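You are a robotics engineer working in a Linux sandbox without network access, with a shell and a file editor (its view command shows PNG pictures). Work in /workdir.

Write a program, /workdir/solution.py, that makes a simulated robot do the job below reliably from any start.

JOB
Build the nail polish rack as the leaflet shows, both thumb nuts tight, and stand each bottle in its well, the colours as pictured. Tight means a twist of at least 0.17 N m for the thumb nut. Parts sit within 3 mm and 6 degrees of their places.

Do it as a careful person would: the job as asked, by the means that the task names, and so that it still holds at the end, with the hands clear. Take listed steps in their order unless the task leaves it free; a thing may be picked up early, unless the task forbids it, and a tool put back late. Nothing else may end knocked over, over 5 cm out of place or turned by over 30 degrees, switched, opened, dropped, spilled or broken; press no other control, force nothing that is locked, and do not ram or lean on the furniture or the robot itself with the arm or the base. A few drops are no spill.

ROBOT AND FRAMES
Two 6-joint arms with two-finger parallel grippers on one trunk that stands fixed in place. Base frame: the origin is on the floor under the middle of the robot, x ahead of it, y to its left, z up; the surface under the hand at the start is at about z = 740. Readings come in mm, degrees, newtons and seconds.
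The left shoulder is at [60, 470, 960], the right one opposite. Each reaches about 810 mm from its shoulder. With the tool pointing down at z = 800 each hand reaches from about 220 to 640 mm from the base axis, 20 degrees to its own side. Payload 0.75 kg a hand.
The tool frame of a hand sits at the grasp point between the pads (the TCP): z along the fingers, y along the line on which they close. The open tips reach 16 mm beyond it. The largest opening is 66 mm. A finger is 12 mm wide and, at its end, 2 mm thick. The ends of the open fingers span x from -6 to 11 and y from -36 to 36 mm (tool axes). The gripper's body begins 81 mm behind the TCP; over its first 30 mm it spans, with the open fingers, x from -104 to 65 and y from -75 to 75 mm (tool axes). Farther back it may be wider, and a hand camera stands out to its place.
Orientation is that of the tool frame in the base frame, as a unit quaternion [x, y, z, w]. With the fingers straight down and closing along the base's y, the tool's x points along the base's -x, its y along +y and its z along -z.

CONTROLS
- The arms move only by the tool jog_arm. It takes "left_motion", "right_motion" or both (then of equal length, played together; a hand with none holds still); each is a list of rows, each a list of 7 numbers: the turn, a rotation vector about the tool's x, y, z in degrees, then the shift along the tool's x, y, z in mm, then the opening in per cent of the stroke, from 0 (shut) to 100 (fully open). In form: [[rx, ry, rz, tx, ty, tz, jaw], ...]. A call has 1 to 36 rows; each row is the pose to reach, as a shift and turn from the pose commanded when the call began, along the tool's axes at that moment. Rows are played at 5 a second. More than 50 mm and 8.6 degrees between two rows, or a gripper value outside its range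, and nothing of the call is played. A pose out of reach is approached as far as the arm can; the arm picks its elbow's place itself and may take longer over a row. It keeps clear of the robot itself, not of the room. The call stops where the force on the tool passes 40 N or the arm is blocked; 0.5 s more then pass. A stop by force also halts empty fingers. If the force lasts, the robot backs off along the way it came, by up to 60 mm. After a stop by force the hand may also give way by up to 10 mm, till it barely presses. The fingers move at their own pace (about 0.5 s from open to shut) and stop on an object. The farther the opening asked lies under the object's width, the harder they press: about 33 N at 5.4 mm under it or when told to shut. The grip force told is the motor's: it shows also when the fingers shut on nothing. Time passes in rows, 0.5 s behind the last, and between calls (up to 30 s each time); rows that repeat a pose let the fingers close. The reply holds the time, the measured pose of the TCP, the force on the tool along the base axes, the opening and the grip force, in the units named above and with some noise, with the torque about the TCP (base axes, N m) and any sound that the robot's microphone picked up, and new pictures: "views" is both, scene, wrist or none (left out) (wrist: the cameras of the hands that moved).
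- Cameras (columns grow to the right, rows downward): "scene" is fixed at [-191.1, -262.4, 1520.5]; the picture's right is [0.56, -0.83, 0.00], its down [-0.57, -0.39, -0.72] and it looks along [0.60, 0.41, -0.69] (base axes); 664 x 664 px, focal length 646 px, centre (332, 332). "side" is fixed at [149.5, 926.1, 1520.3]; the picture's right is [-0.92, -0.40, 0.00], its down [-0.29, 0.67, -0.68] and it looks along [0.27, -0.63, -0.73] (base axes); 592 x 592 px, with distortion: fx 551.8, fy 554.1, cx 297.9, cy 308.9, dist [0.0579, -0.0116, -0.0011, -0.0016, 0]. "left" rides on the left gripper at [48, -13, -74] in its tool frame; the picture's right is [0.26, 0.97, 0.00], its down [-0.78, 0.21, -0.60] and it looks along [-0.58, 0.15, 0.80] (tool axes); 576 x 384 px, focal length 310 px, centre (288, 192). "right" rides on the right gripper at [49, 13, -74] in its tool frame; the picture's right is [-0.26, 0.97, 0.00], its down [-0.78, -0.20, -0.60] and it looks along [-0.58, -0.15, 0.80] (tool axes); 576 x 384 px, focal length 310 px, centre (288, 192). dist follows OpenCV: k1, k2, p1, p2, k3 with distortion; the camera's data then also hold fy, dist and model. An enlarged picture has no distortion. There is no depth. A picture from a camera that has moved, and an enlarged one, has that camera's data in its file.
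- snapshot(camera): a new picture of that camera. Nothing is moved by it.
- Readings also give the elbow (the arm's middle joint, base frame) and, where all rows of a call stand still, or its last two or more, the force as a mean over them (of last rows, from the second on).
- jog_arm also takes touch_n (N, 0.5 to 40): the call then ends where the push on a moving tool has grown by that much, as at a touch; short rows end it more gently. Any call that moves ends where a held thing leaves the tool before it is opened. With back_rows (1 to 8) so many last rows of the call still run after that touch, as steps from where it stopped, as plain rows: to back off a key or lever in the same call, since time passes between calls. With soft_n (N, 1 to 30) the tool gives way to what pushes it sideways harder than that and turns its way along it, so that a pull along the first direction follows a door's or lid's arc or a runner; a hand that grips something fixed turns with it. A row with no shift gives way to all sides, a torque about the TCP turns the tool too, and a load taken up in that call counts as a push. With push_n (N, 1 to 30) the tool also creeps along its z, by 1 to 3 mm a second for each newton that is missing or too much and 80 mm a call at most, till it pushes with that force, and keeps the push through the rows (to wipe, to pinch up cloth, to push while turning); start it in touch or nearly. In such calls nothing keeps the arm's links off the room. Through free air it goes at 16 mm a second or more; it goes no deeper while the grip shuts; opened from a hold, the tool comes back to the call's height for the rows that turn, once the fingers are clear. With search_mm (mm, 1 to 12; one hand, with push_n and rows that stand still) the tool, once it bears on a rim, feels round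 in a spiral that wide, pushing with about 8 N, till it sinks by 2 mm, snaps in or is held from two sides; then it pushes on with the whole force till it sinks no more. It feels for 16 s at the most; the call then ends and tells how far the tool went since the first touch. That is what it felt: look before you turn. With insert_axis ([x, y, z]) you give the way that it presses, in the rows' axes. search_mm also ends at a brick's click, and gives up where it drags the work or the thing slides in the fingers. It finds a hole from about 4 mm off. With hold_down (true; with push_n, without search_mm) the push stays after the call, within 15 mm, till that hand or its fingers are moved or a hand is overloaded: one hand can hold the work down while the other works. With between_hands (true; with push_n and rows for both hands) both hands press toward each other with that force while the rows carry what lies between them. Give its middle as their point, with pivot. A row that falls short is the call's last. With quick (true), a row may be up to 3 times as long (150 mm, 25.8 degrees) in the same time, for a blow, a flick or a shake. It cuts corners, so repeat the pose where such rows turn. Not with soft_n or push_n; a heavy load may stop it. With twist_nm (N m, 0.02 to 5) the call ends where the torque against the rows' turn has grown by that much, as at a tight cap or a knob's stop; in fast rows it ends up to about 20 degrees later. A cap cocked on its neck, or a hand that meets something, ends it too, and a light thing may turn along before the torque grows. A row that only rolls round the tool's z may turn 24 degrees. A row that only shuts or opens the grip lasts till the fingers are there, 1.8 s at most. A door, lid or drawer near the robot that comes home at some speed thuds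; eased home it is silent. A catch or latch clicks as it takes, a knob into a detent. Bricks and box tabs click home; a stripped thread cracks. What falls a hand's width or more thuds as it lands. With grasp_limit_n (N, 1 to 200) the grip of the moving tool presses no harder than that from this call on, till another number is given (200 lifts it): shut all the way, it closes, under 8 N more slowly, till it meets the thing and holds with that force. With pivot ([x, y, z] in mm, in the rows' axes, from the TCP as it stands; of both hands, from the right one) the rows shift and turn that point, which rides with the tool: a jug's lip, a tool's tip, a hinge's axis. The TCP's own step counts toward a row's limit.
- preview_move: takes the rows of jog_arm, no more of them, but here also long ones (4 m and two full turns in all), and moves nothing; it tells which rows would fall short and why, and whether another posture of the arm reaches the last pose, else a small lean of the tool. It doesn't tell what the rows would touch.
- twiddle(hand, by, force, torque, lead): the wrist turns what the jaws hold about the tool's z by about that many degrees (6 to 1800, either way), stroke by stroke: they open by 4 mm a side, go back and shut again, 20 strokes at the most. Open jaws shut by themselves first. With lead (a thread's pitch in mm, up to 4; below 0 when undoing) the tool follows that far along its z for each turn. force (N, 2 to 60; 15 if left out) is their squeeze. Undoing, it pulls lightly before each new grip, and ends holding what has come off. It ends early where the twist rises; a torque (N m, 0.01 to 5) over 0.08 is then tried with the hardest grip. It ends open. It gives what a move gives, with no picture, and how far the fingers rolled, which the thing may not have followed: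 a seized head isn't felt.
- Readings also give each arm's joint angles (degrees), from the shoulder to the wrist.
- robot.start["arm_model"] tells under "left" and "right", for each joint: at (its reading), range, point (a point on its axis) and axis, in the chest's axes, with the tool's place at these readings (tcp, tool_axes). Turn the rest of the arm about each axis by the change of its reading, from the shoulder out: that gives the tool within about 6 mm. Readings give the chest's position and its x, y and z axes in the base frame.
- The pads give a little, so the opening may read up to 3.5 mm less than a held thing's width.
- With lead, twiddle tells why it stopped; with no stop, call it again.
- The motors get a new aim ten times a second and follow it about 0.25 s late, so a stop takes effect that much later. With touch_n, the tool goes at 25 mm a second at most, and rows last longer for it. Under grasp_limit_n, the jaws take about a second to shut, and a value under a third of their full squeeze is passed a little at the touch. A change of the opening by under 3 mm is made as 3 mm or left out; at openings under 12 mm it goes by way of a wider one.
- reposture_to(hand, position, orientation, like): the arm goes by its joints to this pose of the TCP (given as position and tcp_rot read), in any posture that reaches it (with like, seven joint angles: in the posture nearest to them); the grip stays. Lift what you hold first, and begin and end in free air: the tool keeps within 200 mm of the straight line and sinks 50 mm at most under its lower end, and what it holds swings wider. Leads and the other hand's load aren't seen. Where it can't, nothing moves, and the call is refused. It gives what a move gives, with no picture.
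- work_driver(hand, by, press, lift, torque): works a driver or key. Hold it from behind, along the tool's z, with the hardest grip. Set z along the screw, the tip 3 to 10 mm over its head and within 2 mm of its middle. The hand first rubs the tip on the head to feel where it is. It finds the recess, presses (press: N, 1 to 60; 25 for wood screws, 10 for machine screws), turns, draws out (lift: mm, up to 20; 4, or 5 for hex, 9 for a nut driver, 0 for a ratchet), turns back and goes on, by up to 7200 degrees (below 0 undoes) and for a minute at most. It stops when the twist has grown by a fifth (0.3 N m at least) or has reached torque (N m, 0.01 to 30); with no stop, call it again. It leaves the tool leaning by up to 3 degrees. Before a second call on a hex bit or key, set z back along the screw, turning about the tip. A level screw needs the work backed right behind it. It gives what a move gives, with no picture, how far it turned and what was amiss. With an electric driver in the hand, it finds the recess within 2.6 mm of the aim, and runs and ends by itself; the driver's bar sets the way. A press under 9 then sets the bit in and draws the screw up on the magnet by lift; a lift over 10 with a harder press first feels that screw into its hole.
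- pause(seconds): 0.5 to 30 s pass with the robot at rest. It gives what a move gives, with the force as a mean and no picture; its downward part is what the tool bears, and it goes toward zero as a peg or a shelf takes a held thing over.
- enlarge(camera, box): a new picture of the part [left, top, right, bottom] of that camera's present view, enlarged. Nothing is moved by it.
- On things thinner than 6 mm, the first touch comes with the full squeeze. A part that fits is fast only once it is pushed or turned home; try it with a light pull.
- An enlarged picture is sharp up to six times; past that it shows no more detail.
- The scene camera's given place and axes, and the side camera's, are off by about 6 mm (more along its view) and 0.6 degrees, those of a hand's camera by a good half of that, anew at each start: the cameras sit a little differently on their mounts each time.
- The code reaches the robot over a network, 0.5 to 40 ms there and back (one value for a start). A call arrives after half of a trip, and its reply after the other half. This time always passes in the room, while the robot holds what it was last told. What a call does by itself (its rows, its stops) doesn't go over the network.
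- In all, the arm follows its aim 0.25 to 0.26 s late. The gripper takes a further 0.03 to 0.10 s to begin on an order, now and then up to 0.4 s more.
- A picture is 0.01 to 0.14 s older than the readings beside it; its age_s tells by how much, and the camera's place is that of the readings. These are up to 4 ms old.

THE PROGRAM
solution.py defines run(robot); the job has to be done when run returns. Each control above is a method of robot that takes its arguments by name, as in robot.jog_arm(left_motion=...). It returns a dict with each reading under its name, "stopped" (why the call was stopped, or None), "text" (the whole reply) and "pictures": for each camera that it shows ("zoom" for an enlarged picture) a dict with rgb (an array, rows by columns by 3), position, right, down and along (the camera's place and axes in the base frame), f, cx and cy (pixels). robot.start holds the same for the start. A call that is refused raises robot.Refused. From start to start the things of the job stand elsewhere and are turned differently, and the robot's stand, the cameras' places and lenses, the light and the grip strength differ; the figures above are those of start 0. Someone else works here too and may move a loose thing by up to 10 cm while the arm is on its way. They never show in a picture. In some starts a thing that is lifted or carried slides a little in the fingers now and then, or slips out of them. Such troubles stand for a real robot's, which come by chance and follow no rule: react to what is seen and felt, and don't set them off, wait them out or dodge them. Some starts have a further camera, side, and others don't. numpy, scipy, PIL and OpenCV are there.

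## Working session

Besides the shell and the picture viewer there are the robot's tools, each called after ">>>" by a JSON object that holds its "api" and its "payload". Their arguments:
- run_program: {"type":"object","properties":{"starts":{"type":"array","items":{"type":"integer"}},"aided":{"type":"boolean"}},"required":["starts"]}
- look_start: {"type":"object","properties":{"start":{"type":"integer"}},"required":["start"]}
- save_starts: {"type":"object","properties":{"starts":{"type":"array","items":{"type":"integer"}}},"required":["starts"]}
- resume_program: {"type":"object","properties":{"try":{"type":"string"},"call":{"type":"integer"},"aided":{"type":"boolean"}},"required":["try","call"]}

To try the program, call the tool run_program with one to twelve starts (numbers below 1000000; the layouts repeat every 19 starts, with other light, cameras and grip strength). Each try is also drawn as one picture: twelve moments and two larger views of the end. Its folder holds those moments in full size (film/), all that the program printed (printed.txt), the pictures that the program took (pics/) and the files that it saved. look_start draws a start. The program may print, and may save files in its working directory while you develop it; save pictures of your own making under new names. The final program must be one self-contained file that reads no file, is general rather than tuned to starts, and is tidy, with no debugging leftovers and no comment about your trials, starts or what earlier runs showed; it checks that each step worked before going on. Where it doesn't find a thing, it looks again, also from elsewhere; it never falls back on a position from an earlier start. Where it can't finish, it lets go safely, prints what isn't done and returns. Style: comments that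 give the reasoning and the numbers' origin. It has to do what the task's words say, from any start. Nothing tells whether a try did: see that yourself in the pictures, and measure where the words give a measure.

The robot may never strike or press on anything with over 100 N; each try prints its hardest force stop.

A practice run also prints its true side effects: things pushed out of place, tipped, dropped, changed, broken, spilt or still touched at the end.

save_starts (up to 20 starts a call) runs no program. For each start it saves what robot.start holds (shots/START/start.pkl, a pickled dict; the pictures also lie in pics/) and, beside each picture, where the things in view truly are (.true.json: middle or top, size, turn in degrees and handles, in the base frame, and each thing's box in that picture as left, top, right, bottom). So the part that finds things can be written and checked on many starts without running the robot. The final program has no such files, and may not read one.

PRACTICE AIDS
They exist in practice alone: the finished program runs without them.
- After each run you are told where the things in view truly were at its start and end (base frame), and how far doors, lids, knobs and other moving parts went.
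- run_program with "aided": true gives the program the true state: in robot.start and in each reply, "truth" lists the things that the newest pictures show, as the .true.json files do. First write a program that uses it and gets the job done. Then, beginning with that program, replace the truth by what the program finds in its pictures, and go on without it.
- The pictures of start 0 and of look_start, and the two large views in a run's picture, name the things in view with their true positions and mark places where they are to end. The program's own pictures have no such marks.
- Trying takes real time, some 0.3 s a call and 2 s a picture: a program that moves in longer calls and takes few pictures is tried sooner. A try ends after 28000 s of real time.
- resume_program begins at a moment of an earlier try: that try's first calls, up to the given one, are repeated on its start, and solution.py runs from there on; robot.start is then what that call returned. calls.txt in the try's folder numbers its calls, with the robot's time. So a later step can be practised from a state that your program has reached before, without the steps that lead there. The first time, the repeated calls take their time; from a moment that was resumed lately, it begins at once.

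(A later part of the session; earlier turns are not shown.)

```bash
cd /workdir; cat src/10_geometry.py src/20_shapes.py
```

```text
import collections
import contextlib
import copy
import functools
import itertools
import math

import cv2
import numpy as np
from scipy.optimize import least_squares, linear_sum_assignment
from scipy.spatial.transform import Rotation

TABLE = 740.0
HANDS = ('left', 'right')
X, Y, Z = np.eye(3)


class Trouble(Exception):
    """A step has not worked; the caller looks again and retries."""


# ------------------------------------------------------------------ frames
# Poses are 4 x 4 matrices in mm; angles are in degrees throughout.

def turn(axis, angle):
    """Rotation matrix about coordinate axis 0, 1 or 2."""
    c, s = math.cos(math.radians(angle)), math.sin(math.radians(angle))
    i, j = (axis + 1) % 3, (axis + 2) % 3
    R = np.eye(3)
    R[i, i], R[i, j], R[j, i], R[j, j] = c, -s, s, c
    return R


def frame(p=(0, 0, 0), R=None, yaw=0.0):
    T = np.eye(4)
    T[:3, :3] = turn(2, yaw) if R is None else R
    T[:3, 3] = p
    return T


def inv(T):
    return frame(-T[:3, :3].T @ T[:3, 3], T[:3, :3].T)


def put(T, points):
    return np.asarray(points, float) @ T[:3, :3].T + T[:3, 3]


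def nudge(T, v):
    """T shifted by v[:3] and turned about its own origin by the rotation vector v[3:]."""
    R = cv2.Rodrigues(np.radians(np.asarray(v[3:], float)))[0]
    return frame(T[:3, 3] + v[:3], R @ T[:3, :3])


def gap(A, B):
    """The v for which nudge(B, v) is A."""
    return np.r_[A[:3, 3] - B[:3, 3],
                 Rotation.from_matrix(A[:3, :3] @ B[:3, :3].T).as_rotvec(degrees=True)]


def raised(T, dz):
    return frame(T[:3, 3] + dz * Z, T[:3, :3])


def yaw_of(T):
    return math.degrees(math.atan2(T[1, 0], T[0, 0]))


def lean_of(T):
    return math.degrees(math.acos(min(1.0, T[2, 2])))


def upright(T, z=None):
    return frame((T[0, 3], T[1, 3], T[2, 3] if z is None else z), yaw=yaw_of(T))


def wrap(angle):
    return (angle + 180) % 360 - 180


def size(v):
    return float(np.linalg.norm(v))


def unit(v):
    return v / np.maximum(np.linalg.norm(v, axis=-1, keepdims=True), 1e-9)


def apart(A, B):
    """Distance between two poses as seen from above."""
    return size(A[:2, 3] - B[:2, 3])


def down(heading, tilt=0.0):
    """Tool axes with the fingers down. The hand camera looks towards `heading`,
    and a positive tilt swings the fingers that way too."""
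    return turn(2, heading) @ np.diag([-1.0, 1, -1]) @ turn(1, -tilt)


# -------------------------------------------------------------- kinematics
# Link lengths and ranges are those of robot.start["arm_model"].

SENSE = {'left': -1, 'right': 1}
SHOULDER = {'left': np.array([60.0, 470, 960]), 'right': np.array([60.0, -470, 960])}
UPPER_ARM, FOREARM, HAND = np.array([59.55, 0, 300]), 300.0, 199.8
# Some degrees inside the ranges, so that corrections still fit. The elbow is
# straight at 11 degrees and the wrist at 0; near these the joints swing wildly.
JOINT_LOW = np.array([-165, -95, 30, -150, 12, -168])
JOINT_HIGH = np.array([165, 66, 160, 150, 121, 168])


def chain(hand, q):
    """Tool pose, elbow, wrist centre and the six joint axes."""
    s = SENSE[hand]
    R1 = turn(2, s * q[0])
    R2 = R1 @ turn(1, q[1])
    R3 = R2 @ turn(1, q[2])
    R4 = R3 @ turn(2, s * q[3])
    R5 = R4 @ turn(1, q[4])
    R6 = R5 @ turn(2, s * q[5])
    elbow = SHOULDER[hand] + R2 @ UPPER_ARM
    wrist = elbow + FOREARM * R3[:, 2]
    axes = np.array([s * Z, R1[:, 1], R1[:, 1], s * R3[:, 2], R4[:, 1], s * R5[:, 2]])
    return frame(wrist + HAND * R6[:, 2], R6), elbow, wrist, axes


def azimuth(hand, point):
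    """The direction in which a point lies from the shoulder."""
    return math.degrees(math.atan2(point[1] - SHOULDER[hand][1], point[0] - SHOULDER[hand][0]))


def stretch(hand, points):
    """How far points lie from the shoulder, as seen from above."""
    return np.linalg.norm(points[..., :2] - SHOULDER[hand][:2], axis=-1)


def tool_at(hand, q):
    return chain(hand, q)[0]


def jacobian(hand, q, point):
    """Shift of a point that rides on the tool, and the tool's turn, per degree of each joint."""
    _, elbow, wrist, axes = chain(hand, q)
    pivots = np.array([SHOULDER[hand], SHOULDER[hand], elbow, wrist, wrist, wrist])
    return np.vstack([np.radians(np.cross(axes, point - pivots)).T, axes.T])


def joints_for(hand, T):
    """The elbow-up joint angles for a tool pose, or None beyond the arm's length."""
    s = SENSE[hand]
    w = T[:3, 3] - HAND * T[:3, 2] - SHOULDER[hand]
    upper, crank = size(UPPER_ARM), math.atan2(UPPER_ARM[0], UPPER_ARM[2])
    c = (w @ w - upper ** 2 - FOREARM ** 2) / (2 * upper * FOREARM)
    if abs(c) > 1:
        return None
    bend = math.acos(c)
    swing = (math.atan2(math.hypot(w[0], w[1]), w[2])
             - math.atan2(FOREARM * math.sin(bend), upper + FOREARM * c))
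    waist = math.atan2(w[1], w[0])
    M = (turn(2, math.degrees(waist)) @ turn(1, math.degrees(swing + bend))).T @ T[:3, :3]
    return np.degrees([s * waist, swing - crank, bend + crank, s * math.atan2(M[1, 2], M[0, 2]),
                       math.acos(np.clip(M[2, 2], -1, 1)), s * math.atan2(M[2, 1], -M[2, 0])])


# ------------------------------------------------------------------ shapes
# A row of an edge table is: point, tangent, the normals of the two faces that
# meet there, and a flag for the rim of a hole, which is darker on its inside.

def line(a, b, face, wall=(0, 0, 0), rim=0, step=5.0):
    a, b = np.array(a, float), np.array(b, float)
    n = max(3, round(size(b - a) / step))
    inset = min(0.2, 2.0 / size(b - a))  # corners are rounded or blurred
    points = a + (b - a) * np.linspace(inset, 1 - inset, n)[:, None]
    return np.hstack([points, np.tile(np.r_[unit(b - a), face, wall, rim], (n, 1))])


def circle(centre, r, face=Z, rim=0, n=24):
    a = np.arange(n) * 2 * np.pi / n
    out = np.c_[np.cos(a), np.sin(a), np.zeros(n)]
    return np.c_[centre + r * out, np.cross(Z, out), np.tile(face, (n, 1)),
                 -out if rim else out, np.full(n, rim)]


def rectangle(x0, x1, y0, y1, z, face=Z, rim=0, step=5.0):
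    s = -1 if rim else 1
    return np.vstack([line((x0, y0, z), (x1, y0, z), face, -s * Y, rim, step),
                      line((x0, y1, z), (x1, y1, z), face, s * Y, rim, step),
                      line((x0, y0, z), (x0, y1, z), face, -s * X, rim, step),
                      line((x1, y0, z), (x1, y1, z), face, s * X, rim, step)])


def block(x0, x1, y0, y1, z0, z1):
    """A solid: its pose, its half sizes and whether it is round about its z."""
    return (frame(((x0 + x1) / 2, (y0 + y1) / 2, (z0 + z1) / 2)),
            np.array([x1 - x0, y1 - y0, z1 - z0]) / 2, False)


def post(x, y, r, z0, z1):
    return block(x - r, x + r, y - r, y + r, z0, z1)[:2] + (True,)


def moved(T, solids):
    return [(T @ S, half, is_round) for S, half, is_round in solids]


def moved_edges(T, E):
    turned = (E[:, 3:12].reshape(-1, 3) @ T[:3, :3].T).reshape(-1, 9)
    return np.c_[put(T, E[:, :3]), turned, E[:, 12]]


class Shape:
    """Sharp edges, the outlines of turned parts (x, y, z0, r0, z1, r1), and solids."""

    def __init__(self, edges, solids, cones=()):
        self.sharp, self.solids, self.cones = np.vstack(edges), solids, list(cones)
        self.height = max(T[2, 3] + half[2] for T, half, _ in solids)

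    def edges(self, T, eye):
        """The edges that face the eye when the shape has the pose T."""
        e = put(inv(T), eye)
        rows = [self.sharp]
        for x, y, z0, r0, z1, r1 in self.cones:
            d = np.array([e[0] - x, e[1] - y, 0])
            k = (r0 + (r1 - r0) * (e[2] - z0) / (z1 - z0)) / max(size(d), 1e-6)
            for s in (1, -1) if abs(k) < 0.9 else ():
                out = k * unit(d) + s * math.sqrt(1 - k * k) * np.cross(Z, unit(d))
                rows.append(line((x, y, z0) + r0 * out, (x, y, z1) + r1 * out,
                                 unit(e - (x, y, z0)), out, step=3.0))
        E = np.vstack(rows)
        sight = unit(e - E[:, :3])
        facing = np.maximum((sight * E[:, 6:9]).sum(1), (sight * E[:, 9:12]).sum(1))
        return moved_edges(T, E[facing > 0.03])


def joined(parts):
    """One rigid shape from (shape, pose) pairs; the poses may only turn about z."""
    cones = [(*put(T, (x, y, z0)), r0, z1 + T[2, 3], r1)
             for shape, T in parts for x, y, z0, r0, z1, r1 in shape.cones]
    return Shape([moved_edges(T, shape.sharp) for shape, T in parts],
                 [solid for shape, T in parts for solid in moved(T, shape.solids)], cones)


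def hidden(points, eye, solids, grow):
    """Which points have one of the solids, grown by `grow`, between them and the eye."""
    out = np.zeros(len(points), bool)
    for T, half, is_round in solids:
        p = (points - T[:3, 3]) @ T[:3, :3]
        d = (eye - T[:3, 3]) @ T[:3, :3] - p + 1e-9
        half = half + grow
        a, b = (-half - p) / d, (half - p) / d
        first, last = np.minimum(a, b).max(1), np.maximum(a, b).min(1)
        if is_round:
            dd, pd = (d[:, :2] ** 2).sum(1), (p[:, :2] * d[:, :2]).sum(1)
            root = np.sqrt(np.maximum(pd ** 2 - dd * ((p[:, :2] ** 2).sum(1) - half[0] ** 2), 0))
            first, last = np.maximum(first, (-pd - root) / dd), np.minimum(last, (root - pd) / dd)
        out |= np.maximum(first, 0) < np.minimum(last, 1)
    return out


def clearance(points, solids):
    """Each point's distance from the nearest solid; negative inside."""
    best, columns = np.full(len(points), 1e3), np.ascontiguousarray(np.transpose(points))
    for T, half, is_round in solids:
        d = np.abs(T[:3, :3].T @ (columns - T[:3, 3:]))
        if is_round:
            d[0], d[1] = np.sqrt(d[0] ** 2 + d[1] ** 2), -1e3
        d -= half[:, None]
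        best = np.minimum(best, np.sqrt((np.maximum(d, 0) ** 2).sum(0)) + np.minimum(d.max(0), 0))
    return best


# The parts of the kit, measured in close pictures. Each has its origin in the
# middle of its underside; the rack's x runs from left to right, its y to the back.
COLUMNS = (-50.0, 0.0, 50.0)
WELL_R = 15.25
BASE_FEET, BASE_TOP, FRONT_Y = 4.0, 22.0, -56.4
SLOT_X, SLOT_Y, SLOT_FLOOR = 95.0, 21.5, 10.0
STEP_LOW, STEP_HIGH, PIN_Y, PIN_TOP, STUD_TOP = 42.2, 88.2, 24.0, 58.0, 117.0
TIER_TOP, WELL_DEPTH, NUT_TOP, BOTTLE_TOP = 18.0, 10.0, 13.0, 78.0
HOLDER_X, HOLDER_FLOOR, HOLDER_TOP = 33.0, 6.0, 17.0

BASE = Shape(
    [rectangle(-115, 115, -82.5, 82.5, BASE_TOP, step=7), rectangle(-115, 115, -82.5, 82.5, BASE_FEET, -Z, step=10)]
    + [circle((x, FRONT_Y, BASE_TOP), WELL_R, rim=1) for x in COLUMNS]
    + [rectangle(x - 6.4, x + 6.4, SLOT_Y - 48.4, SLOT_Y + 48.4, BASE_TOP, rim=1) for x in (-SLOT_X, SLOT_X)],
    [block(-115, 115, -82.5, 82.5, BASE_FEET, BASE_TOP)])

SIDE = Shape(
    [line((s * 5.85, a, h), (s * 5.85, b, h), Z, s * X, step=3)
     for s in (-1, 1) for a, b, h in ((-47.8, 0, STEP_LOW), (0, 47.8, STEP_HIGH))]
    + [line((s * 5.85, y, a), (s * 5.85, y, b), s * X, out * Y, step=4) for s in (-1, 1)
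       for y, a, b, out in ((-47.8, 0, STEP_LOW, -1), (0, STEP_LOW, STEP_HIGH, -1), (47.8, 0, STEP_HIGH, 1))]
    + [line((-5.85, y, h), (5.85, y, h), Z, out * Y, step=2)
       for y, h, out in ((-47.8, STEP_LOW, -1), (0, STEP_HIGH, -1), (47.8, STEP_HIGH, 1))]
    + [line((s * 5.85, -47.8, 0), (s * 5.85, 47.8, 0), -Z, s * X) for s in (-1, 1)],
    [block(-6, 6, -48, 48, 0, STEP_LOW), block(-6, 6, 0, 48, 0, STEP_HIGH),
     post(0, -PIN_Y, 3, STEP_LOW, PIN_TOP), post(0, PIN_Y, 3, STEP_HIGH, STUD_TOP)],
    [(0, -PIN_Y, STEP_LOW, 3, PIN_TOP - 2, 3), (0, PIN_Y, STEP_HIGH, 3, STUD_TOP - 2, 3)])

TIER = Shape(
    [rectangle(-110, 110, -22, 22, TIER_TOP), rectangle(-110, 110, -22, 22, 0, -Z, step=8)]
    + [circle((x, 0, TIER_TOP), WELL_R, rim=1) for x in COLUMNS]
    + [circle((x, 0, TIER_TOP), 3.5, rim=1, n=12) for x in (-SLOT_X, SLOT_X)],
    [block(-110, 110, -22, 22, 0, TIER_TOP)])

NUT = Shape([circle((0, 0, NUT_TOP), 11.8, n=32), circle((0, 0, NUT_TOP), 3.2, n=16),
             circle((0, 0, 5.3), 12.4, -Z)],
            [post(0, 0, 12.3, 5, NUT_TOP), post(0, 0, 7, 0, 5)])

BOTTLE = Shape(
    [circle((0, 0, BOTTLE_TOP - 0.3), 6.3, n=20), circle((0, 0, 43), 8.3, -Z), circle((0, 0, 35), 14.4, n=32),
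     circle((0, 0, 0.7), 14.4, -Z)],
    [post(0, 0, 14.5, 0, 35), post(0, 0, 11.5, 35, 40), post(0, 0, 8, 40, 58), post(0, 0, 7, 58, BOTTLE_TOP)],
    [(0, 0, 1, 14.5, 35, 14.5), (0, 0, 43, 8.3, 77, 6.8)])

HOLDER = Shape([rectangle(-52, 52, -58, 58, HOLDER_TOP), rectangle(-52, 52, -58, 58, 0, -Z, step=8)],
               [block(-52, 52, -58, 58, 0, HOLDER_TOP)])
IN_HOLDER = [frame((x, 0, HOLDER_FLOOR)) for x in (-HOLDER_X, HOLDER_X)]

# The leaflet is an A3 sheet that leans back by 30 degrees on a stand; its origin is the middle of its foot.
LEAFLET = Shape([line((0, -210, 0), (0, 210, 0), -X)],
                [block(0, 300, -212, 212, 0, 20)] + moved(frame(R=turn(1, 30)), [block(0, 10, -212, 212, 0, 302)]))
TABLE_WIDTH = 1300.0
```

```bash
cd /workdir; cat src/30_fitting.py
```

```text
# ---------------------------------------------------- fitting shapes to pictures

def finger_hulls(opening):
    """Convex pieces of both fingers (blade and knuckle), as corners in the tool frame."""
    blade = ((16.3, -2.5, 7.5, 0, 2.5), (-34, -20.5, 18, 5, 23.5), (-60, -30, 23, 7.5, 26))
    knuckle = ((-33, 0, 23, 5, 26), (-44, 0, 28, 5, 28), (-60, 0, 28, 7, 28))
    return [np.array([(x, s * (opening / 2 + y), z) for z, x0, x1, y0, y1 in piece
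                      for x in (x0, x1) for y in (y0, y1)])
            for s in (-1, 1) for piece in (blade, knuckle)]


def finger_shape(opening):
    """The straight outlines of the fingers, as measured in the hand cameras' pictures."""
    edges = []
    for s in (-1, 1):
        y = s * opening / 2
        edges += [line((-2.3, y, 16), (7.25, y, 16), -s * Y, Z, step=1.2),
                  line((-2.3, y, 16), (-20.35, y + s * 4.95, -34), -s * Y, -X, step=2.5),
                  line((7.25, y + s * 2.4, 16), (14.67, y + s * 17.52, -20), X, s * Y, step=2)]
    return Shape(edges, [block(0, 0, 0, 0, 0, 0)])


class Shot:
    """A picture and the believed pose T of its camera."""

    def __init__(self, picture, T):
        self.rgb, self.T = np.asarray(picture['rgb']), T
        self.f = picture['f']
        self.centre = np.array([picture['cx'], picture['cy']]) - 0.5  # to pixel indices
        self.fine = cv2.GaussianBlur(self.rgb.astype(np.float32), (0, 0), 0.8)
        self.fine *= 150 / np.percentile(self.fine[::4, ::4, 1], 85)  # evens out the exposure
        self.free = np.ones(self.rgb.shape[:2], np.uint8)
        self.free[[0, 1, -2, -1]] = self.free[:, [0, 1, -2, -1]] = 0

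    @property
    def eye(self):
        return self.T[:3, 3]

    def tones(self):
        """Logarithms of the colours against the table's, which is the commonest light grey."""
        pixels = self.fine[::3, ::3][self.free[::3, ::3] > 0] + 1
        greyness = pixels.max(1) / pixels.min(1)
        grey = pixels[greyness <= max(1.35, np.percentile(greyness, 10))]
        table = np.median(grey[grey[:, 1] >= np.median(grey[:, 1])], 0)
        return np.log(self.fine / table + 0.03).astype(np.float32)

    def seen_from(self, T):
        """The same picture with its camera's pose given in the frame T."""
        other = copy.copy(self)
        other.T = inv(T) @ self.T
        return other

    def project(self, points):
        p = (points - self.eye) @ self.T[:3, :3]
        return p[..., :2] / np.maximum(p[..., 2:], 5.0) * self.f + self.centre

    def cover(self, points, pixels=3):
        """Leaves out the part of the picture that the hull of these points takes."""
        hull = cv2.convexHull(np.round(self.project(points)).astype(np.int32))
        cv2.fillConvexPoly(self.free, hull, 0)
        cv2.polylines(self.free, [hull], True, 0, 2 * pixels)

    def read(self, image, uv):
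        """Values of an image at sub-pixel places; zero outside."""
        grid = uv.reshape(len(uv), -1, 2).astype(np.float32)
        return cv2.remap(image, grid, None, cv2.INTER_LINEAR).reshape(uv.shape[:-1] + image.shape[2:])

    def sees(self, points):
        return self.read(self.free, self.project(points)) > 0

    def across(self, E):
        """Pixels of edge points and their normals in the picture, towards the second face."""
        uv = self.project(E[:, :3])
        t = unit(self.project(E[:, :3] + 0.1 * E[:, 3:6]) - uv)
        n = np.c_[-t[:, 1], t[:, 0]]
        side = ((self.project(E[:, :3] + 0.1 * E[:, 9:12]) - uv) * n).sum(1)
        return uv, np.where(side[:, None] < 0, -n, n)

    def visible(self, shape, T, others=()):
        E = shape.edges(T, self.eye)
        E = E[self.sees(E[:, :3])] if len(E) else E
        # Own solids are shrunk so that they don't hide their own edges; others
        # are grown by the doubt about their place.
        return E[~hidden(E[:, :3], self.eye, moved(T, shape.solids), -0.7)
                 & ~hidden(E[:, :3], self.eye, others, 1.2)]

    def find_edges(self, E, reach):
        """For each edge point the offset (pixels) and the strength of the best step near it."""
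        uv, n = self.across(E)
        s = np.arange(-reach - 1, reach + 1.01, 0.5)
        rays = uv[:, None] + s[:, None] * n[:, None]
        along = np.c_[-n[:, 1], n[:, 0]][:, None]
        profile = sum(self.read(self.fine, rays + k * along) for k in (-1.2, 0, 1.2)) / 3
        step = step_strength(profile[:, 2:] - profile[:, :-2], E[:, 12:] > 0)
        s = s[1:-1]
        peak = (step[:, 1:-1] >= step[:, :-2]) & (step[:, 1:-1] >= step[:, 2:])
        # The root keeps a faint near edge from losing to a strong one farther off.
        merit = peak * np.sqrt(np.maximum(step[:, 1:-1] - 1.5, 0)) * np.exp(-(s[1:-1] / reach) ** 2)
        k, i = merit.argmax(1) + 1, np.arange(len(E))
        a, b, c = step[i, k - 1], step[i, k], step[i, k + 1]
        offset = s[k] + 0.25 * np.clip((a - c) / np.minimum(a - 2 * b + c, -1e-3), -1, 1)
        return uv, n, offset, b * (merit.max(1) > 0) * (self.read(self.free, uv + offset[:, None] * n) > 0)

    def best_shift(self, E, reach):
        """The shift (pixels) that lays the most edge points on steps of their direction."""
        blur = max(1.0, reach / 16)
        soft = cv2.GaussianBlur(self.fine, (0, 0), blur)
        slopes = [cv2.Sobel(soft, cv2.CV_32F, *d, scale=blur / 8) * self.free[..., None] for d in ((1, 0), (0, 1))]
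        uv, n = self.across(E)
        s = np.arange(-reach, reach + 0.1, blur)
        shifts = np.stack(np.meshgrid(s, s), -1).reshape(-1, 2)
        gx, gy = (self.read(slope, uv[:, None] + shifts) for slope in slopes)
        nx, ny = n[:, :1, None], n[:, 1:, None]
        step = step_strength(gx * nx + gy * ny, E[:, 12:] > 0) - np.linalg.norm(gy * nx - gx * ny, axis=2)
        score = np.clip(step, 0, 10).mean(0) * (1 - 0.15 * (shifts ** 2).sum(1) / reach ** 2)
        return shifts[score.argmax()]


def step_strength(change, is_rim):
    return np.where(is_rim, -change.sum(-1) / math.sqrt(3), np.sqrt((change ** 2).sum(-1)))


class Fit:
    """A fitted pose T, the picture's information on it, and the share of edges found."""

    def __init__(self, T, info=np.zeros((6, 6)), share=0.0, count=0):
        self.T, self.info, self.share, self.count = T, info, share, count

    def good(self, share=0.55, count=25):
        return self.share >= share and self.count >= count


def fit(shot, shape, prior, doubt, others=(), search=0.0, start=None):
    """Fits a shape's pose to a picture.

    `doubt` holds the six standard deviations of the prior pose, along the axes
    of the picture's frame. `search` (mm) first tries shifts up to that far.
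    """
    T = prior if start is None else start
    stiffness = np.diag(1 / np.asarray(doubt, float) ** 2)
    result = Fit(T)
    for stage, reach in enumerate((5,) * (2 + int(search // 7)) + (4, 3, 2.5, 2, 2)):
        E = shot.visible(shape, T, others)
        if len(E) < 8:
            return Fit(prior)
        uv, n, offset, strength = shot.find_edges(E, reach)
        weight = np.clip(strength / 8, 0, 1)
        p = (E[:, :3] - shot.eye) @ shot.T[:3, :3]
        if stage == 0 and search:
            some = E[::max(1, len(E) // 160)]
            offset = n @ shot.best_shift(some, search * shot.f / np.median(p[:, 2]))
            weight = np.ones(len(E))
        g = shot.f / p[:, 2:] * np.c_[n, -(n * p[:, :2]).sum(1) / p[:, 2]] @ shot.T[:3, :3].T
        J = np.c_[g, np.radians(np.cross(E[:, :3] - T[:3, 3], g))]
        pull, v = stiffness @ gap(prior, T), np.zeros(6)
        for k in range(5):
            miss = offset - J @ v
            # Neighbouring points share their errors, so each counts as 1 px of noise.
            w = weight / (1 + (miss / (reach / 4)) ** 2) if k or stage else weight
            info = J.T @ (J * w[:, None])
            v = np.linalg.solve(info + stiffness, J.T @ (w * offset) + pull)
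        T = nudge(T, v)
        found = (np.abs(offset - J @ v) < 1.0) & (strength > 3.5)
        result = Fit(T, info, found.mean(), int(found.sum()))
    return result
```

```bash
cd /workdir; cat src/40_find.py
```

```text
# ---------------------------------------------------------- finding things

# Standard deviations of a pose before a picture refines it (mm, then degrees).
LOOSE = (8, 8, 0.4, 0.2, 0.2, 5)        # a thing lying on the table
KNOWN = (2, 2, 1.2, 0.4, 0.4, 1)        # one that has just been measured
UNCALIBRATED = (20, 20, 12, 4, 4, 5)    # anything, before the joint offsets are known

# Maps of the table cover all that the arms can reach.
CELL = 2.5
GRID = np.stack(np.meshgrid(np.arange(150, 870, CELL), np.arange(-680, 860, CELL), indexing='ij'), -1)

# Each polish's tones as the hand cameras see them: red over green, blue over green, brightest.
POLISH = {'blue': (-0.22, 0.48, -0.33), 'purple': (0.25, 0.5, -0.38), 'black': (0, 0, -1.0),
          'orange': (0.56, -0.36, -0.15), 'yellow': (0.11, -0.8, -0.15), 'green': (-0.48, -0.31, -0.5),
          'red': (0.68, 0.03, -0.35), 'pink': (0.37, 0.17, -0.13), 'white': (0, 0, -0.15)}


def wooden(shot):
    r, g, b = cv2.split(shot.tones)
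    return np.clip((g - b - 0.15) / 0.2, 0, 1) * np.clip(2 - np.abs(r - g - 0.24) / 0.09, 0, 1)


def dark(shot):
    return np.clip((-0.35 - shot.tones.max(2)) / 0.3, 0, 1) * (1 - wooden(shot))


def busy(shot):
    """How much the picture changes at each pixel; this shows even a white bottle on the grey table."""
    slopes = [cv2.Sobel(shot.tones, cv2.CV_32F, *d, scale=1 / 8) for d in ((1, 0), (0, 1))]
    change = np.sqrt((slopes[0] ** 2 + slopes[1] ** 2).max(2))
    return np.clip((change - 0.01) / 0.03, 0, 1) * cv2.erode(shot.free, np.ones((7, 7)))


def brightness(shot):
    return shot.tones[..., 1].copy()


def from_above(shots, likeness, z):
    """A map of what the steepest views see at the height z, and where any view sees it."""
    points, total, weights = np.dstack([GRID, np.full(GRID.shape[:2], z)]), 0, 0
    for shot in shots:
        uv = shot.project(points)
        weight = shot.read(shot.free, uv) * unit(shot.eye - points)[..., 2] ** 8
        total, weights = total + weight * shot.read(likeness(shot), uv), weights + weight
    return (total / (weights + 1e-5)).astype(np.float32), weights > 1e-4


def distances(solids, z, cells=GRID):
    """A map of the distance from the solids at the height z."""
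    points = np.dstack([cells, np.full(cells.shape[:2], z)])
    return clearance(points.reshape(-1, 3), solids).reshape(cells.shape[:2])


def footprint_cells(shape):
    """A square of map cells about the origin that holds the shape, however it lies."""
    n = math.ceil(max(size(T[:3, 3]) + size(half) for T, half, _ in shape.solids) / CELL) + 7
    s = np.arange(-n, n + 1) * CELL
    return np.stack(np.meshgrid(s, s, indexing='ij'), -1)


def guesses(shots, shape, rest, likeness, allowed):
    """Poses, best first, where a map shows the likeness inside the shape's outline and none around it.

    `rest` is the way that the shape lies on a floor at the origin.
    """
    solids = moved(rest, shape.solids)
    z, is_round = solids[0][0][2, 3], shape in (NUT, BOTTLE) and abs(rest[2, 2]) > 0.99
    seen = from_above(shots, likeness, TABLE + (2 if shape is BOTTLE and is_round else 1) * z)[0]
    yaws, scores = [0] if is_round else range(0, 180 if shape in (BASE, TIER, HOLDER) else 360, 6), []
    for yaw in yaws:
        d = distances(moved(frame(yaw=yaw), solids), z, footprint_cells(shape))
        inside, around = d < 0, (d > 4) & (d < 16)
        scores.append(cv2.filter2D(seen, -1, inside / inside.sum() - around / around.sum()))
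    score, which = np.max(scores, 0) * allowed, np.argmax(scores, 0)
    peaks = np.argwhere((score > 0.12) & (score == cv2.dilate(score, np.ones((13, 13)))))
    return [frame((*GRID[i, j], TABLE), yaw=yaws[which[i, j]]) @ rest
            for i, j in sorted(peaks, key=lambda peak: -score[tuple(peak)])]


def best_views(shots, shape, T, others, n=3):
    """The pictures that show most of a shape, and largest."""
    shown = [len(shot.visible(shape, T, others)) / max(1, len(shape.edges(T, shot.eye))) for shot in shots]
    order = np.argsort([-part ** 2 / size(shot.eye - T[:3, 3]) for part, shot in zip(shown, shots)])[:n]
    return [shots[k] for k in order if shown[k] > max(0.3, 0.6 * shown[order[0]])]


def confirm(shots, shape, T, others, doubt=LOOSE, search=14):
    """Fits a guess in its best view, and takes the share of edges found in the next views too."""
    views = best_views(shots, shape, T, others)
    if not views:
        return Fit(T)
    first = fit(views[0], shape, T, doubt, others, search)
    if not first.good(0.45, 15):
        return Fit(T)
    near = doubt if doubt is UNCALIBRATED else KNOWN
    fits = [first] + [fit(view, shape, first.T, near, others, 2 * near[0]) for view in views[1:]]
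    return Fit(first.T, first.info, np.mean([f.share for f in fits]), sum(f.count for f in fits))


def polish_seen(shots, T, others):
    """The tones of the bottle at T, from the half of its body that mirrors the least light."""
    body = put(T, np.vstack([circle((0, 0, z), r, n=16)[:, :3]
                             for z, r in ((40.3, 10), (38.5, 12.2), (30, 14.7), (20, 14.7), (10, 14.7))]))
    samples = []
    for shot in best_views(shots, BOTTLE, T, others):
        unseen = hidden(body, shot.eye, moved(T, BOTTLE.solids), -0.3) | hidden(body, shot.eye, others, 2)
        seen = body[~unseen & shot.sees(body)]
        samples += list(shot.read(shot.tones, shot.project(seen))) if len(seen) else []
    if len(samples) < 6:
        return np.full(3, np.nan)
    tones = np.array(samples)
    r, g, b = np.median(tones[tones.min(1) <= np.median(tones.min(1))], 0)
    return np.array([r - g, b - g, max(r, g, b)])


def rise_map(shots, solids, axis):
    """How much lighter the table gets along an axis of the map, away from the known things."""
    light, seen = from_above(shots, brightness, TABLE)
    usable = cv2.erode((seen & (distances(solids, TABLE + 8) > 12)).astype(np.uint8), np.ones((7, 7)))
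    return np.clip(np.roll(light, -2, axis) - np.roll(light, 1, axis), -0.15, 0.15) * usable


def best_line(image, xs, length):
    """The line across the table, between two distances, along which a map is largest; its x points away."""
    best, middle = (-np.inf, None), GRID.mean((0, 1))
    for yaw in np.arange(-18, 18.1, 0.75):
        places = (GRID - middle) @ turn(2, yaw)[:2, :2].T + middle
        index = ((places - GRID[0, 0]) / CELL).astype(np.float32)
        score = cv2.blur(cv2.remap(image, index[..., 1], index[..., 0], cv2.INTER_LINEAR), (round(length / CELL), 1))
        score[(places[..., 0] < xs[0]) | (places[..., 0] > xs[1]) | (np.abs(places[..., 1]) > 900 - length * 0.7)] = -np.inf
        if score.max() > best[0]:
            best = score.max(), frame((*places[np.unravel_index(score.argmax(), score.shape)], TABLE), yaw=yaw)
    return best[1]


def find_table(shots, base):
    """The table as a tall solid. It is lighter than the floor before it and at both its ends."""
    solids = moved(base, BASE.solids)
    edge = best_line(rise_map(shots, solids, 0), (150, base[0, 3] - 50), 1000)
    ahead = (GRID[:, 0, 0] > edge[0, 3] + 30) & (GRID[:, 0, 0] < edge[0, 3] + 400)
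    rise, ys = rise_map(shots, solids, 1)[ahead].mean(0), GRID[0, :, 1]
    rise = cv2.blur(rise[:, None], (1, 3))[:, 0]
    middle = max(np.arange(-200, 300, CELL), key=lambda y: np.interp(y - TABLE_WIDTH / 2, ys, rise, 0, 0)
                 - np.interp(y + TABLE_WIDTH / 2, ys, rise, 0, 0)) - edge[1, 3]
    return moved(edge, [block(0, 900, middle - TABLE_WIDTH / 2, middle + TABLE_WIDTH / 2, -1e3, 1e3)])


def find_leaflet(shots, base, solids):
    """The leaflet's foot is a thin shadow with the white margin beyond it."""
    return best_line(rise_map(shots, solids, 0), (base[0, 3] + 60, 860), 420)
```

```bash
cd /workdir; cat src/50_arm.py src/60_world.py
```

```text
# -------------------------------------------------------------------- arms

# Friction leaves a joint this far (degrees) behind its aim, whichever way it
# came; a step smaller than the grain doesn't break it loose.
JOINT_PLAY = np.array([0.15, 1.05, 0.5, 0.12, 0.3, 0.18])
JOINT_GRAIN = np.array([0.06, 0.15, 0.12, 0.1, 0.1, 0.12])
FULL_OPENING = 66.0


def camera_pose(picture):
    u, _, vt = np.linalg.svd(np.array([picture['right'], picture['down'], picture['along']]).T)
    return frame(picture['position'], u @ vt)


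@functools.cache
def hand_balls(hand, opening):
    """Balls (x, y, z, r) that fill the fingers, the rail, both cameras and the wrist."""
    balls = [(x, y, -97, 16) for x in (-22, -2, 16) for y in np.linspace(-60, 60, 7)]
    balls += [(-82, 0, -104, 23), (-58, 0, -112, 20), (-84, 0, -126, 23), (52, SENSE[hand] * 13, -78, 12),
              (0, 0, -135, 33), (0, 0, -170, 40), (0, 0, -205, 45)]
    for back in (1.5, 5, 9, 14, 20, 27, 35, 44, 54, 66, 80):
        r = min(1.3 + 0.17 * back, 11)
        x0, x1 = -3 - 0.36 * min(back, 76), 8 + 0.21 * min(back, 60) + 8 * (back > 50)
        balls += [(x, s * (opening / 2 + 0.09 * back + r), 16 - back, r)
                  for x in np.linspace(x0 + r, x1 - r, 4) for s in (-1, 1)]
    return np.array(balls)


class Arm:
    """One arm: its calibration, its pictures and its moves.

    The readings are off by a nearly constant angle at each joint. `offsets`
    holds these angles; `joints`, `pose` and all goals are the true ones.
    """

    def __init__(self, job, hand):
        self.job, self.hand = job, hand
        self.offsets = np.zeros(6)
        self.aim = self.read_pose()  # the pose last commanded, as the robot reckons it
        self.aim_known = False
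        self.jaw = FULL_OPENING
        self.given_mount = self.mount = inv(self.aim) @ camera_pose(job.last['pictures'][hand])
        self.play = np.tile(JOINT_PLAY, (2, 1))  # as learnt lately: for moves down and up
        self.practised = False       # calibrated on the rack where that now stands
        self.load = None             # the thing in the fingers
        self.grip = None             # its pose in the tool frame
        self.width = None            # the opening with which it was taken

    def reading(self, name):
        return self.job.last[f'{self.hand}_{name}']

    def read_pose(self):
        return frame(self.reading('position'), Rotation.from_quat(self.reading('tcp_rot')).as_matrix())

    @property
    def joints(self):
        """From the read angles and the read pose, each weighted by its rounding."""
        q, T = np.delete(self.reading('joint angles'), 2), self.read_pose()
        weight = 0.035 / np.array([0.1, 0.1, 0.1, 0.05, 0.05, 0.05])
        J = weight[:, None] * jacobian(self.hand, q, T[:3, 3])
        miss = weight * gap(T, tool_at(self.hand, q))
        return q + np.linalg.solve(J.T @ J + np.eye(6), J.T @ miss) + self.offsets

    @property
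    def pose(self):
        return tool_at(self.hand, self.joints)

    @property
    def opening(self):
        return self.reading('opening')

    def reach(self, T, slack=0.0):
        """Joint angles for a pose, or None if it is not comfortably in reach."""
        q = joints_for(self.hand, T)
        if q is not None and np.all(q > JOINT_LOW - slack) and np.all(q < JOINT_HIGH + slack):
            return q
        return None

    def balls(self, q, opening):
        """The hand and the forearm as balls in the base frame."""
        T, elbow, wrist, _ = chain(self.hand, q)
        hand = hand_balls(self.hand, round(opening))
        forearm = np.c_[np.linspace(wrist, elbow, 8)[1:], np.full(7, 40)]
        return np.vstack([np.c_[put(T, hand[:, :3]), hand[:, 3]], forearm])

    def shot(self, picture=None):
        """A picture of the hand camera with the fingers masked out."""
        if picture is None:
            picture = self.job.call('snapshot', camera=self.hand)['pictures'][self.hand]
        shot = Shot(picture, self.pose @ self.mount)
        shot.arm, shot.tool, shot.joints, shot.opening = self, self.pose, self.joints - self.offsets, self.opening
        for hull in finger_hulls(self.opening):
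            shot.cover(put(shot.tool, hull), 2)
        return shot

    def redate(self, shot):
        """Gives an older picture the benefit of the present calibration."""
        shot.tool = tool_at(self.hand, shot.joints + self.offsets)
        shot.T = shot.tool @ self.mount

    def sync(self):
        """Rows count from the commanded pose, which no reading tells; this sets it outright."""
        if not self.aim_known:
            self.aim = self.aim_for(self.joints, 0)
            self.job.call('reposture_to', hand=self.hand, position=self.aim[:3, 3].tolist(),
                          orientation=Rotation.from_matrix(self.aim[:3, :3]).as_quat().tolist(),
                          like=list(self.reading('joint angles')))
            self.aim_known = True

    def aim_for(self, q, way):
        """The aim that brings the joints to rest at q when they arrive from the side `way`."""
        out = stretch(self.hand, tool_at(self.hand, q)[:3, 3])
        sag = np.array([0, (150 - out) / 230, -0.4, 0, 0, 0])  # grows with the arm's lever
        return tool_at(self.hand, q - self.offsets + sag + way * np.where(way < 0, *self.play))

    def send(self, aims):
        """Plays aims, one a row, in as few calls as the limits on rows allow."""
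        rows, last = [], self.aim
        for aim in aims:
            step = gap(aim, last)
            n = math.ceil(max(size(step[:3]) / 49, size(step[3:]) / 8.4, 1))
            rows += [nudge(last, step * k / n) for k in range(1, n + 1)]
            last = aim
        for first in range(0, len(rows), 36):
            part, origin = rows[first:first + 36], inv(self.aim)
            steps = [gap(origin @ aim, np.eye(4)) for aim in part]
            motion = [[*map(float, v[3:]), *map(float, v[:3]), 100 * self.jaw / FULL_OPENING] for v in steps]
            reply = self.job.call('jog_arm', **{self.hand + '_motion': motion})
            self.aim = part[-1]
            if reply['stopped']:
                self.lose_aim()
                raise Trouble(f'the {self.hand} arm was stopped: {reply["stopped"]}')

    def follow(self, path, hold=2, free=True):
        """Moves through joint angles, one set a row; in `free` air it learns from the miss."""
        if free:
            self.sync()
        at, way, aims = self.joints, np.zeros(6), []
        for q in path:
            moves = np.abs(q - at) > JOINT_GRAIN
            way[moves], at[moves] = np.sign(q - at)[moves], q[moves]
            aims.append(self.aim_for(q, way))
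        self.send(aims + aims[-1:] * hold)
        if free and hold:
            short = way * (path[-1] - self.joints)
            self.play += np.array([way < 0, way > 0]) * np.clip(0.8 * short, -0.3, 0.3)
            self.play = np.clip(self.play, 0.5 * JOINT_PLAY - 0.15, 1.5 * JOINT_PLAY + 0.2)

    def line(self, T, step=20.0, start=None):
        """Joint angles on the straight way to T, `step` mm or a fifth as many degrees apart."""
        start = self.pose if start is None else start
        v = gap(T, start)
        n = math.ceil(max(size(v[:3]) / step, size(v[3:]) * 5 / step, 1))
        path = [self.reach(nudge(start, v * k / n), slack=6) for k in range(1, n + 1)]
        if any(q is None for q in path):
            raise Trouble('the way is out of reach')
        return path

    def glide(self, T, step=20.0, hold=2, free=True):
        self.follow(self.line(T, step), hold, free)

    def sidestep(self, q, point, shift, twist=0.0):
        """Joint angles that shift a point of the tool sideways by the waist and the wrist.

        The shoulder and the elbow stick too much for steps of a millimetre.
        """
        share = np.array([0.3, 0, 0, 1, 1, 1])
        J = jacobian(self.hand, q, put(tool_at(self.hand, q), point))[[0, 1, 5]] * share
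        return q + share * (J.T @ np.linalg.solve(J @ J.T + 0.02 * np.eye(3), [shift[0], shift[1], twist]))

    def swung(self, point, z):
        """The joint angles after the shoulder alone has taken a point of the tool to the height z."""
        q, p = self.joints, put(self.pose, point)
        q[1] += (z - p[2]) / jacobian(self.hand, q, p)[2, 1]
        return q

    def settle(self, T, point, tolerance=0.8, twist=1.5, hover=0.0):
        """Brings a point of the tool to where the pose T has it, or to where `land` takes it there."""
        goal = put(T, point)
        for attempt in range(10):
            height = put(self.pose, point)[2] - goal[2] - hover
            end = tool_at(self.hand, self.swung(point, goal[2])) if hover else self.pose
            miss = np.r_[goal - put(end, point), gap(T, end)[3:]]
            if attempt and max(size(miss[:2]), abs(height)) > 7:
                raise Trouble(f'something holds the {self.hand} arm up')
            if size(miss[:2]) > 4 or abs(height) > 1.5 + hover / 5 + attempt / 10 or size(miss[3:5]) > 2:
                self.glide(raised(T, hover), 6)
            elif size(miss[:2]) > tolerance * (1 + attempt / 15) or abs(miss[5]) > twist:
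                self.follow([self.sidestep(self.joints, point, miss, miss[5])], hold=1)
            else:
                break

    def land(self, point, z, rock=0.0):
        """Lowers a point of the tool by the shoulder alone, whose arc no other joint's friction
        can bend. `rock` turns the hand to and fro about its axis on the way."""
        rows = 18 if rock else 5
        path = np.linspace(self.joints, self.swung(point, z), rows + 1)[1:]
        path[:, 5] += rock * np.sin(np.arange(1, rows + 1) * np.pi / 3)
        self.follow(path, free=False)

    @property
    def rolled(self):
        """The last joint's angle, counted about the tool's z."""
        return SENSE[self.hand] * self.reading('joint angles')[6]

    def roll(self, angle, step, **options):
        """Turns the tool about its z, `step` degrees a row; returns why it stopped early, if it did."""
        n = max(1, math.ceil(abs(angle) / step))
        rows = [[0, 0, float(angle) * min(k, n) / n, 0, 0, 0, 100 * self.jaw / FULL_OPENING] for k in range(1, n + 2)]
        stopped = self.job.call('jog_arm', **{self.hand + '_motion': rows}, **options)['stopped']
        self.aim = self.aim @ frame(yaw=angle)
        if stopped:
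            self.lose_aim()
        return stopped

    def lose_aim(self):
        """After a stop the robot aims at about the pose that it reads."""
        self.aim, self.aim_known = self.read_pose(), False

    def relax(self):
        """Takes the push off whatever the hand touches."""
        self.send([self.aim_for(self.joints, 0)] * 2)

    def set_jaw(self, opening):
        self.jaw = opening
        self.send([self.aim] * 2)


# --------------------------------------------------------- what lies where

# The robot's own stand and the two arms' feet, generously.
ROBOT = [block(-300, 175, -420, 420, 600, 830)] + [post(60, y, 115, 600, 900) for y in (-470, 470)]


# The leaflet's steps 2 to 8: what goes where in the base's frame. Its rows of bottles
# are read from left to right in the picture "from above".
Step = collections.namedtuple('Step', 'name shape seat')
LOWER_TIER = frame((0, SLOT_Y - PIN_Y, SLOT_FLOOR + STEP_LOW))
TOP_TIER = frame((0, SLOT_Y + PIN_Y, SLOT_FLOOR + STEP_HIGH))
ROWS = ((raised(TOP_TIER, TIER_TOP), ('blue', 'purple', 'black')),
        (raised(LOWER_TIER, TIER_TOP), ('orange', 'yellow', 'green')),
        (frame((0, FRONT_Y, BASE_TOP)), ('red', 'pink', 'white')))
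STEPS = ([Step('side', SIDE, frame((x, SLOT_Y, SLOT_FLOOR))) for x in (-SLOT_X, SLOT_X)]
         + [Step('tier', TIER, seat) for seat in (LOWER_TIER, TOP_TIER)]
         + [Step('thumb nut', NUT, TOP_TIER @ frame((x, 0, TIER_TOP))) for x in (-SLOT_X, SLOT_X)]
         + [Step(f'{colour} bottle', BOTTLE, row @ frame((x, 0, -WELL_DEPTH)))
            for row, colours in ROWS for x, colour in zip(COLUMNS, colours)])


class Thing:
    def __init__(self, name, shape):
        self.name, self.shape = name, shape
        self.T = None     # its pose, when it was last seen
        self.lost = True  # it isn't known where it is now
        self.seat = None  # its pose in the base's frame, once it is built in

    def found(self, T):
        self.T, self.lost = T, False

    @property
    def solids(self):
        return moved(self.T, self.shape.solids)

    @property
    def is_round(self):
        return self.shape in (NUT, BOTTLE)


def outline_balls(shape):
    """Small balls along the edges of a shape's solids, in its own frame."""
    points = []
    for T, half, is_round in shape.solids:
        if is_round:
            ring = circle((0, 0, 0), half[0], n=8)[:, :3]
        else:
            ring = rectangle(-half[0], half[0], -half[1], half[1], 0, step=14)[:, :3]
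        points += [put(T, ring + s * half[2] * Z) for s in (-1, 0, 1)]
    return np.c_[np.vstack(points), np.ones(sum(map(len, points)))]


class World:
    """The things, the pictures that keep track of them, and the arms' calibration."""

    def __init__(self, robot):
        self.robot, self.last = robot, robot.start
        self.arms = [Arm(self, hand) for hand in HANDS]
        self.left, self.right = self.arms
        self.base, self.holder, self.leaflet = Thing('base', BASE), Thing('holder', HOLDER), Thing('leaflet', LEAFLET)
        self.parts = [Thing(step.name, step.shape) for step in STEPS]
        self.things = [self.base, self.holder, self.leaflet] + self.parts
        self.table = None
        self.sightings = []
        self.landmarks = []
        self.touched = True  # the rack may have shifted since it was last seen

    def call(self, name, **arguments):
        try:
            reply = getattr(self.robot, name)(**arguments)
        except self.robot.Refused as refusal:
            raise Trouble(f'{name} was refused: {refusal}') from refusal
        if 'left_position' in reply:
            self.last = reply
        return reply

    def solids(self, *without):
        """Everything on the table but these and what the hands hold."""
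        gone = [*without, *(arm.load for arm in self.arms)]
        return [s for thing in self.things if not thing.lost and thing not in gone for s in thing.solids]

    def in_the_way(self, *without):
        """The solids that may hide something in a picture."""
        held = [s for arm in self.arms if arm.load and arm.load not in without
                for s in moved(arm.pose @ arm.grip, arm.load.shape.solids)]
        return self.solids(*without) + held

    # ---- calibration

    def note(self, shot, landmark, found):
        """Keeps a fit of a landmark (None: the hand's own fingers) for the calibration."""
        # Beyond the picture's own doubt, the arm's model is good to 0.2 mm and 0.08 degrees.
        doubt = np.linalg.inv(found.info + 1e-3 * np.eye(6)) + np.diag([0.2] * 3 + [0.08] * 3) ** 2
        self.sightings.append((shot.arm, shot.joints, landmark, inv(shot.T) @ found.T, np.linalg.inv(doubt)))

    def note_fingers(self, shot):
        free, shot.free = shot.free, np.ones_like(shot.free)
        shape, doubt = finger_shape(shot.opening), (3, 3, 3, 0.4, 0.4, 0.4)
        found = fit(shot, shape, shot.tool, doubt, search=9)
        found = fit(shot, shape, shot.tool, doubt, start=found.T)
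        shot.free = free
        if found.good(0.75, 60):
            self.note(shot, None, found)

    def calibrate(self):
        """Finds the joint offsets, camera mounts and landmark poses that explain all sightings."""
        n = 24 + 3 * len(self.landmarks)
        # The offsets reach some degrees at the wrist; the mounts' doubt is given with the task.
        doubt = np.r_[np.tile([1.5, 1, 1, 3, 3, 3, 3, 3, 3, 0.35, 0.35, 0.35], 2), np.full(n - 24, 50)]
        for outlier in (100, 20, 8, 5, 5):  # in standard deviations
            x = [np.r_[arm.offsets, gap(arm.mount, arm.given_mount)] for arm in self.arms]
            info, pull = np.diag(1 / doubt ** 2), -np.r_[x[0], x[1], np.zeros(n - 24)] / doubt ** 2
            for arm, q, landmark, seen, weight in self.sightings:
                tool, k = tool_at(arm.hand, q + arm.offsets), 12 * self.arms.index(arm)
                camera, J = tool @ arm.mount, np.zeros((6, n))
                T = camera @ seen
                J[:, k + 6:k + 12] = np.kron(np.eye(2), tool[:3, :3])
                J[:3, k + 9:k + 12] = np.radians(np.cross(tool[:3, :3].T, T[:3, 3] - camera[:3, 3])).T
                if landmark is not None:
                    J[:, k:k + 6] = jacobian(arm.hand, q + arm.offsets, T[:3, 3])
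                    J[[0, 1, 5], 24 + 3 * landmark + np.arange(3)] = -1
                miss = gap(T, tool if landmark is None else self.landmarks[landmark])
                weight = weight / (1 + miss @ weight @ miss / outlier ** 2)
                info += J.T @ weight @ J
                pull -= J.T @ weight @ miss
            step = np.linalg.solve(info, pull)
            for arm, v in zip(self.arms, step[:24].reshape(2, 12)):
                arm.offsets, arm.mount = arm.offsets + v[:6], nudge(arm.mount, v[6:])
            self.landmarks = [nudge(T, [a, b, 0, 0, 0, c]) for T, (a, b, c) in zip(self.landmarks, step[24:].reshape(-1, 3))]

    @property
    def built(self):
        return [part for part in self.parts if part.seat is not None]

    @property
    def loose(self):
        return [part for part in self.parts if part.seat is None and all(arm.load is not part for arm in self.arms)]

    @property
    def rack(self):
        """The shape of the wooden parts built so far, and the things that it is made of."""
        parts = [part for part in self.built if not part.is_round]
        return joined([(BASE, np.eye(4))] + [(part.shape, part.seat) for part in parts]), [self.base, *parts]

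    def move_rack(self, T):
        self.base.found(T)
        for part in self.built:
            part.T = T @ part.seat

    def see_rack(self, shot, search=5, doubt=KNOWN):
        """Measures the rack as far as it is built; each such sight also betters the calibration."""
        shape, parts = self.rack
        others = self.in_the_way(*parts)
        found = fit(shot, shape, self.base.T, doubt, others, search)
        if not found.good(0.65, 40):
            return False
        if self.touched or doubt is KNOWN and apart(found.T, self.base.T) > 2.5:
            self.landmarks.append(upright(found.T, TABLE))
            self.touched = False
        self.note(shot, len(self.landmarks) - 1, found)
        self.calibrate()
        self.move_rack(self.landmarks[-1])
        shot.arm.redate(shot)
        return True

    # ---- planning moves

    def room(self, arm, q, opening, solids, grip=None):
        """The least clearance of the arm, and of its load held with `grip`, from the solids."""
        balls = arm.balls(q, opening)
        if grip is not None:
            load = outline_balls(arm.load.shape)
            balls = np.vstack([balls, np.c_[put(tool_at(arm.hand, q) @ grip, load[:, :3]), load[:, 3]]])
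        lo, hi = balls[:, :3].min(0) - 90, balls[:, :3].max(0) + 90
        near = [s for s in solids + ROBOT if size(s[0][:3, 3] - np.clip(s[0][:3, 3], lo, hi)) < size(s[1])]
        return (clearance(balls[:, :3], near) - balls[:, 3]).min()

    def lifted(self, arm, T, z):
        """T raised to the height z, and drawn towards the shoulder as far as the reach needs."""
        inward = unit(np.r_[SHOULDER[arm.hand][:2] - T[:2, 3], 0])
        for shift in (0, 10, 20, 35, 50, 70, 100, -20, -50):
            pose = frame(np.r_[T[:2, 3], max(z, T[2, 3])] + shift * inward, T[:3, :3])
            if arm.reach(pose, slack=3) is not None:
                return pose
        return None

    def travel(self, arm, goal, hold=2):
        """Goes up, across and down to the goal, no higher than it takes to pass over everything."""
        start, solids, best = arm.pose, self.solids(), None
        opening = arm.opening if arm.load else max(arm.opening, arm.jaw)
        for z in np.arange(max(start[2, 3], goal[2, 3]), 1120, 25):
            a, b = self.lifted(arm, start, z), self.lifted(arm, goal, z)
            if a is None or b is None:
                continue
            qa, qb = joints_for(arm.hand, a), joints_for(arm.hand, b)
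            speed = 30 if arm.load else 42  # mm a row
            length = sum(size(tool_at(arm.hand, p)[:3, 3] - tool_at(arm.hand, q)[:3, 3])
                         for p, q in itertools.pairwise(np.linspace(qa, qb, 5)))
            rows = math.ceil(max(length / speed, size(gap(a, b)[3:]) / 8, np.abs(qb - qa).max() / 9, 1))
            across = np.linspace(qa, qb, rows + 1)
            room = min(self.room(arm, q, opening, solids, arm.grip) for q in across)
            if best is None or room > best[0] + 2:
                best = room, a, b, across
            # The joints lag unevenly, which bends a fast move by up to some 15 mm.
            if room > (22 if rows > 2 else 8):
                break
        if best is None or best[0] < 4:
            raise Trouble('there is no free way')
        _, a, b, across = best
        path = []
        if size(gap(a, start)[:3]) > 1:
            path += arm.line(a, 25) + [across[0]]
        path += list(across[1:])
        if size(gap(goal, b)[:3]) > 1:
            path += [across[-1]] + arm.line(goal, 25, b)
        arm.follow(path, hold)

    def park(self, arm):
        """Tucks an arm away on its own side, above everything."""
        s = SENSE[arm.hand]
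        goal = frame((330, -s * 540, 1030), down(-s * 15))
        if size(gap(goal, arm.pose)[:3]) > 60:
            self.travel(arm, goal, hold=0)

    def go(self, arm, goal):
        """Travels to where a picture is to be taken, with the other arm out of the way."""
        self.park(self.right if arm is self.left else self.left)
        self.travel(arm, goal, hold=3)
```

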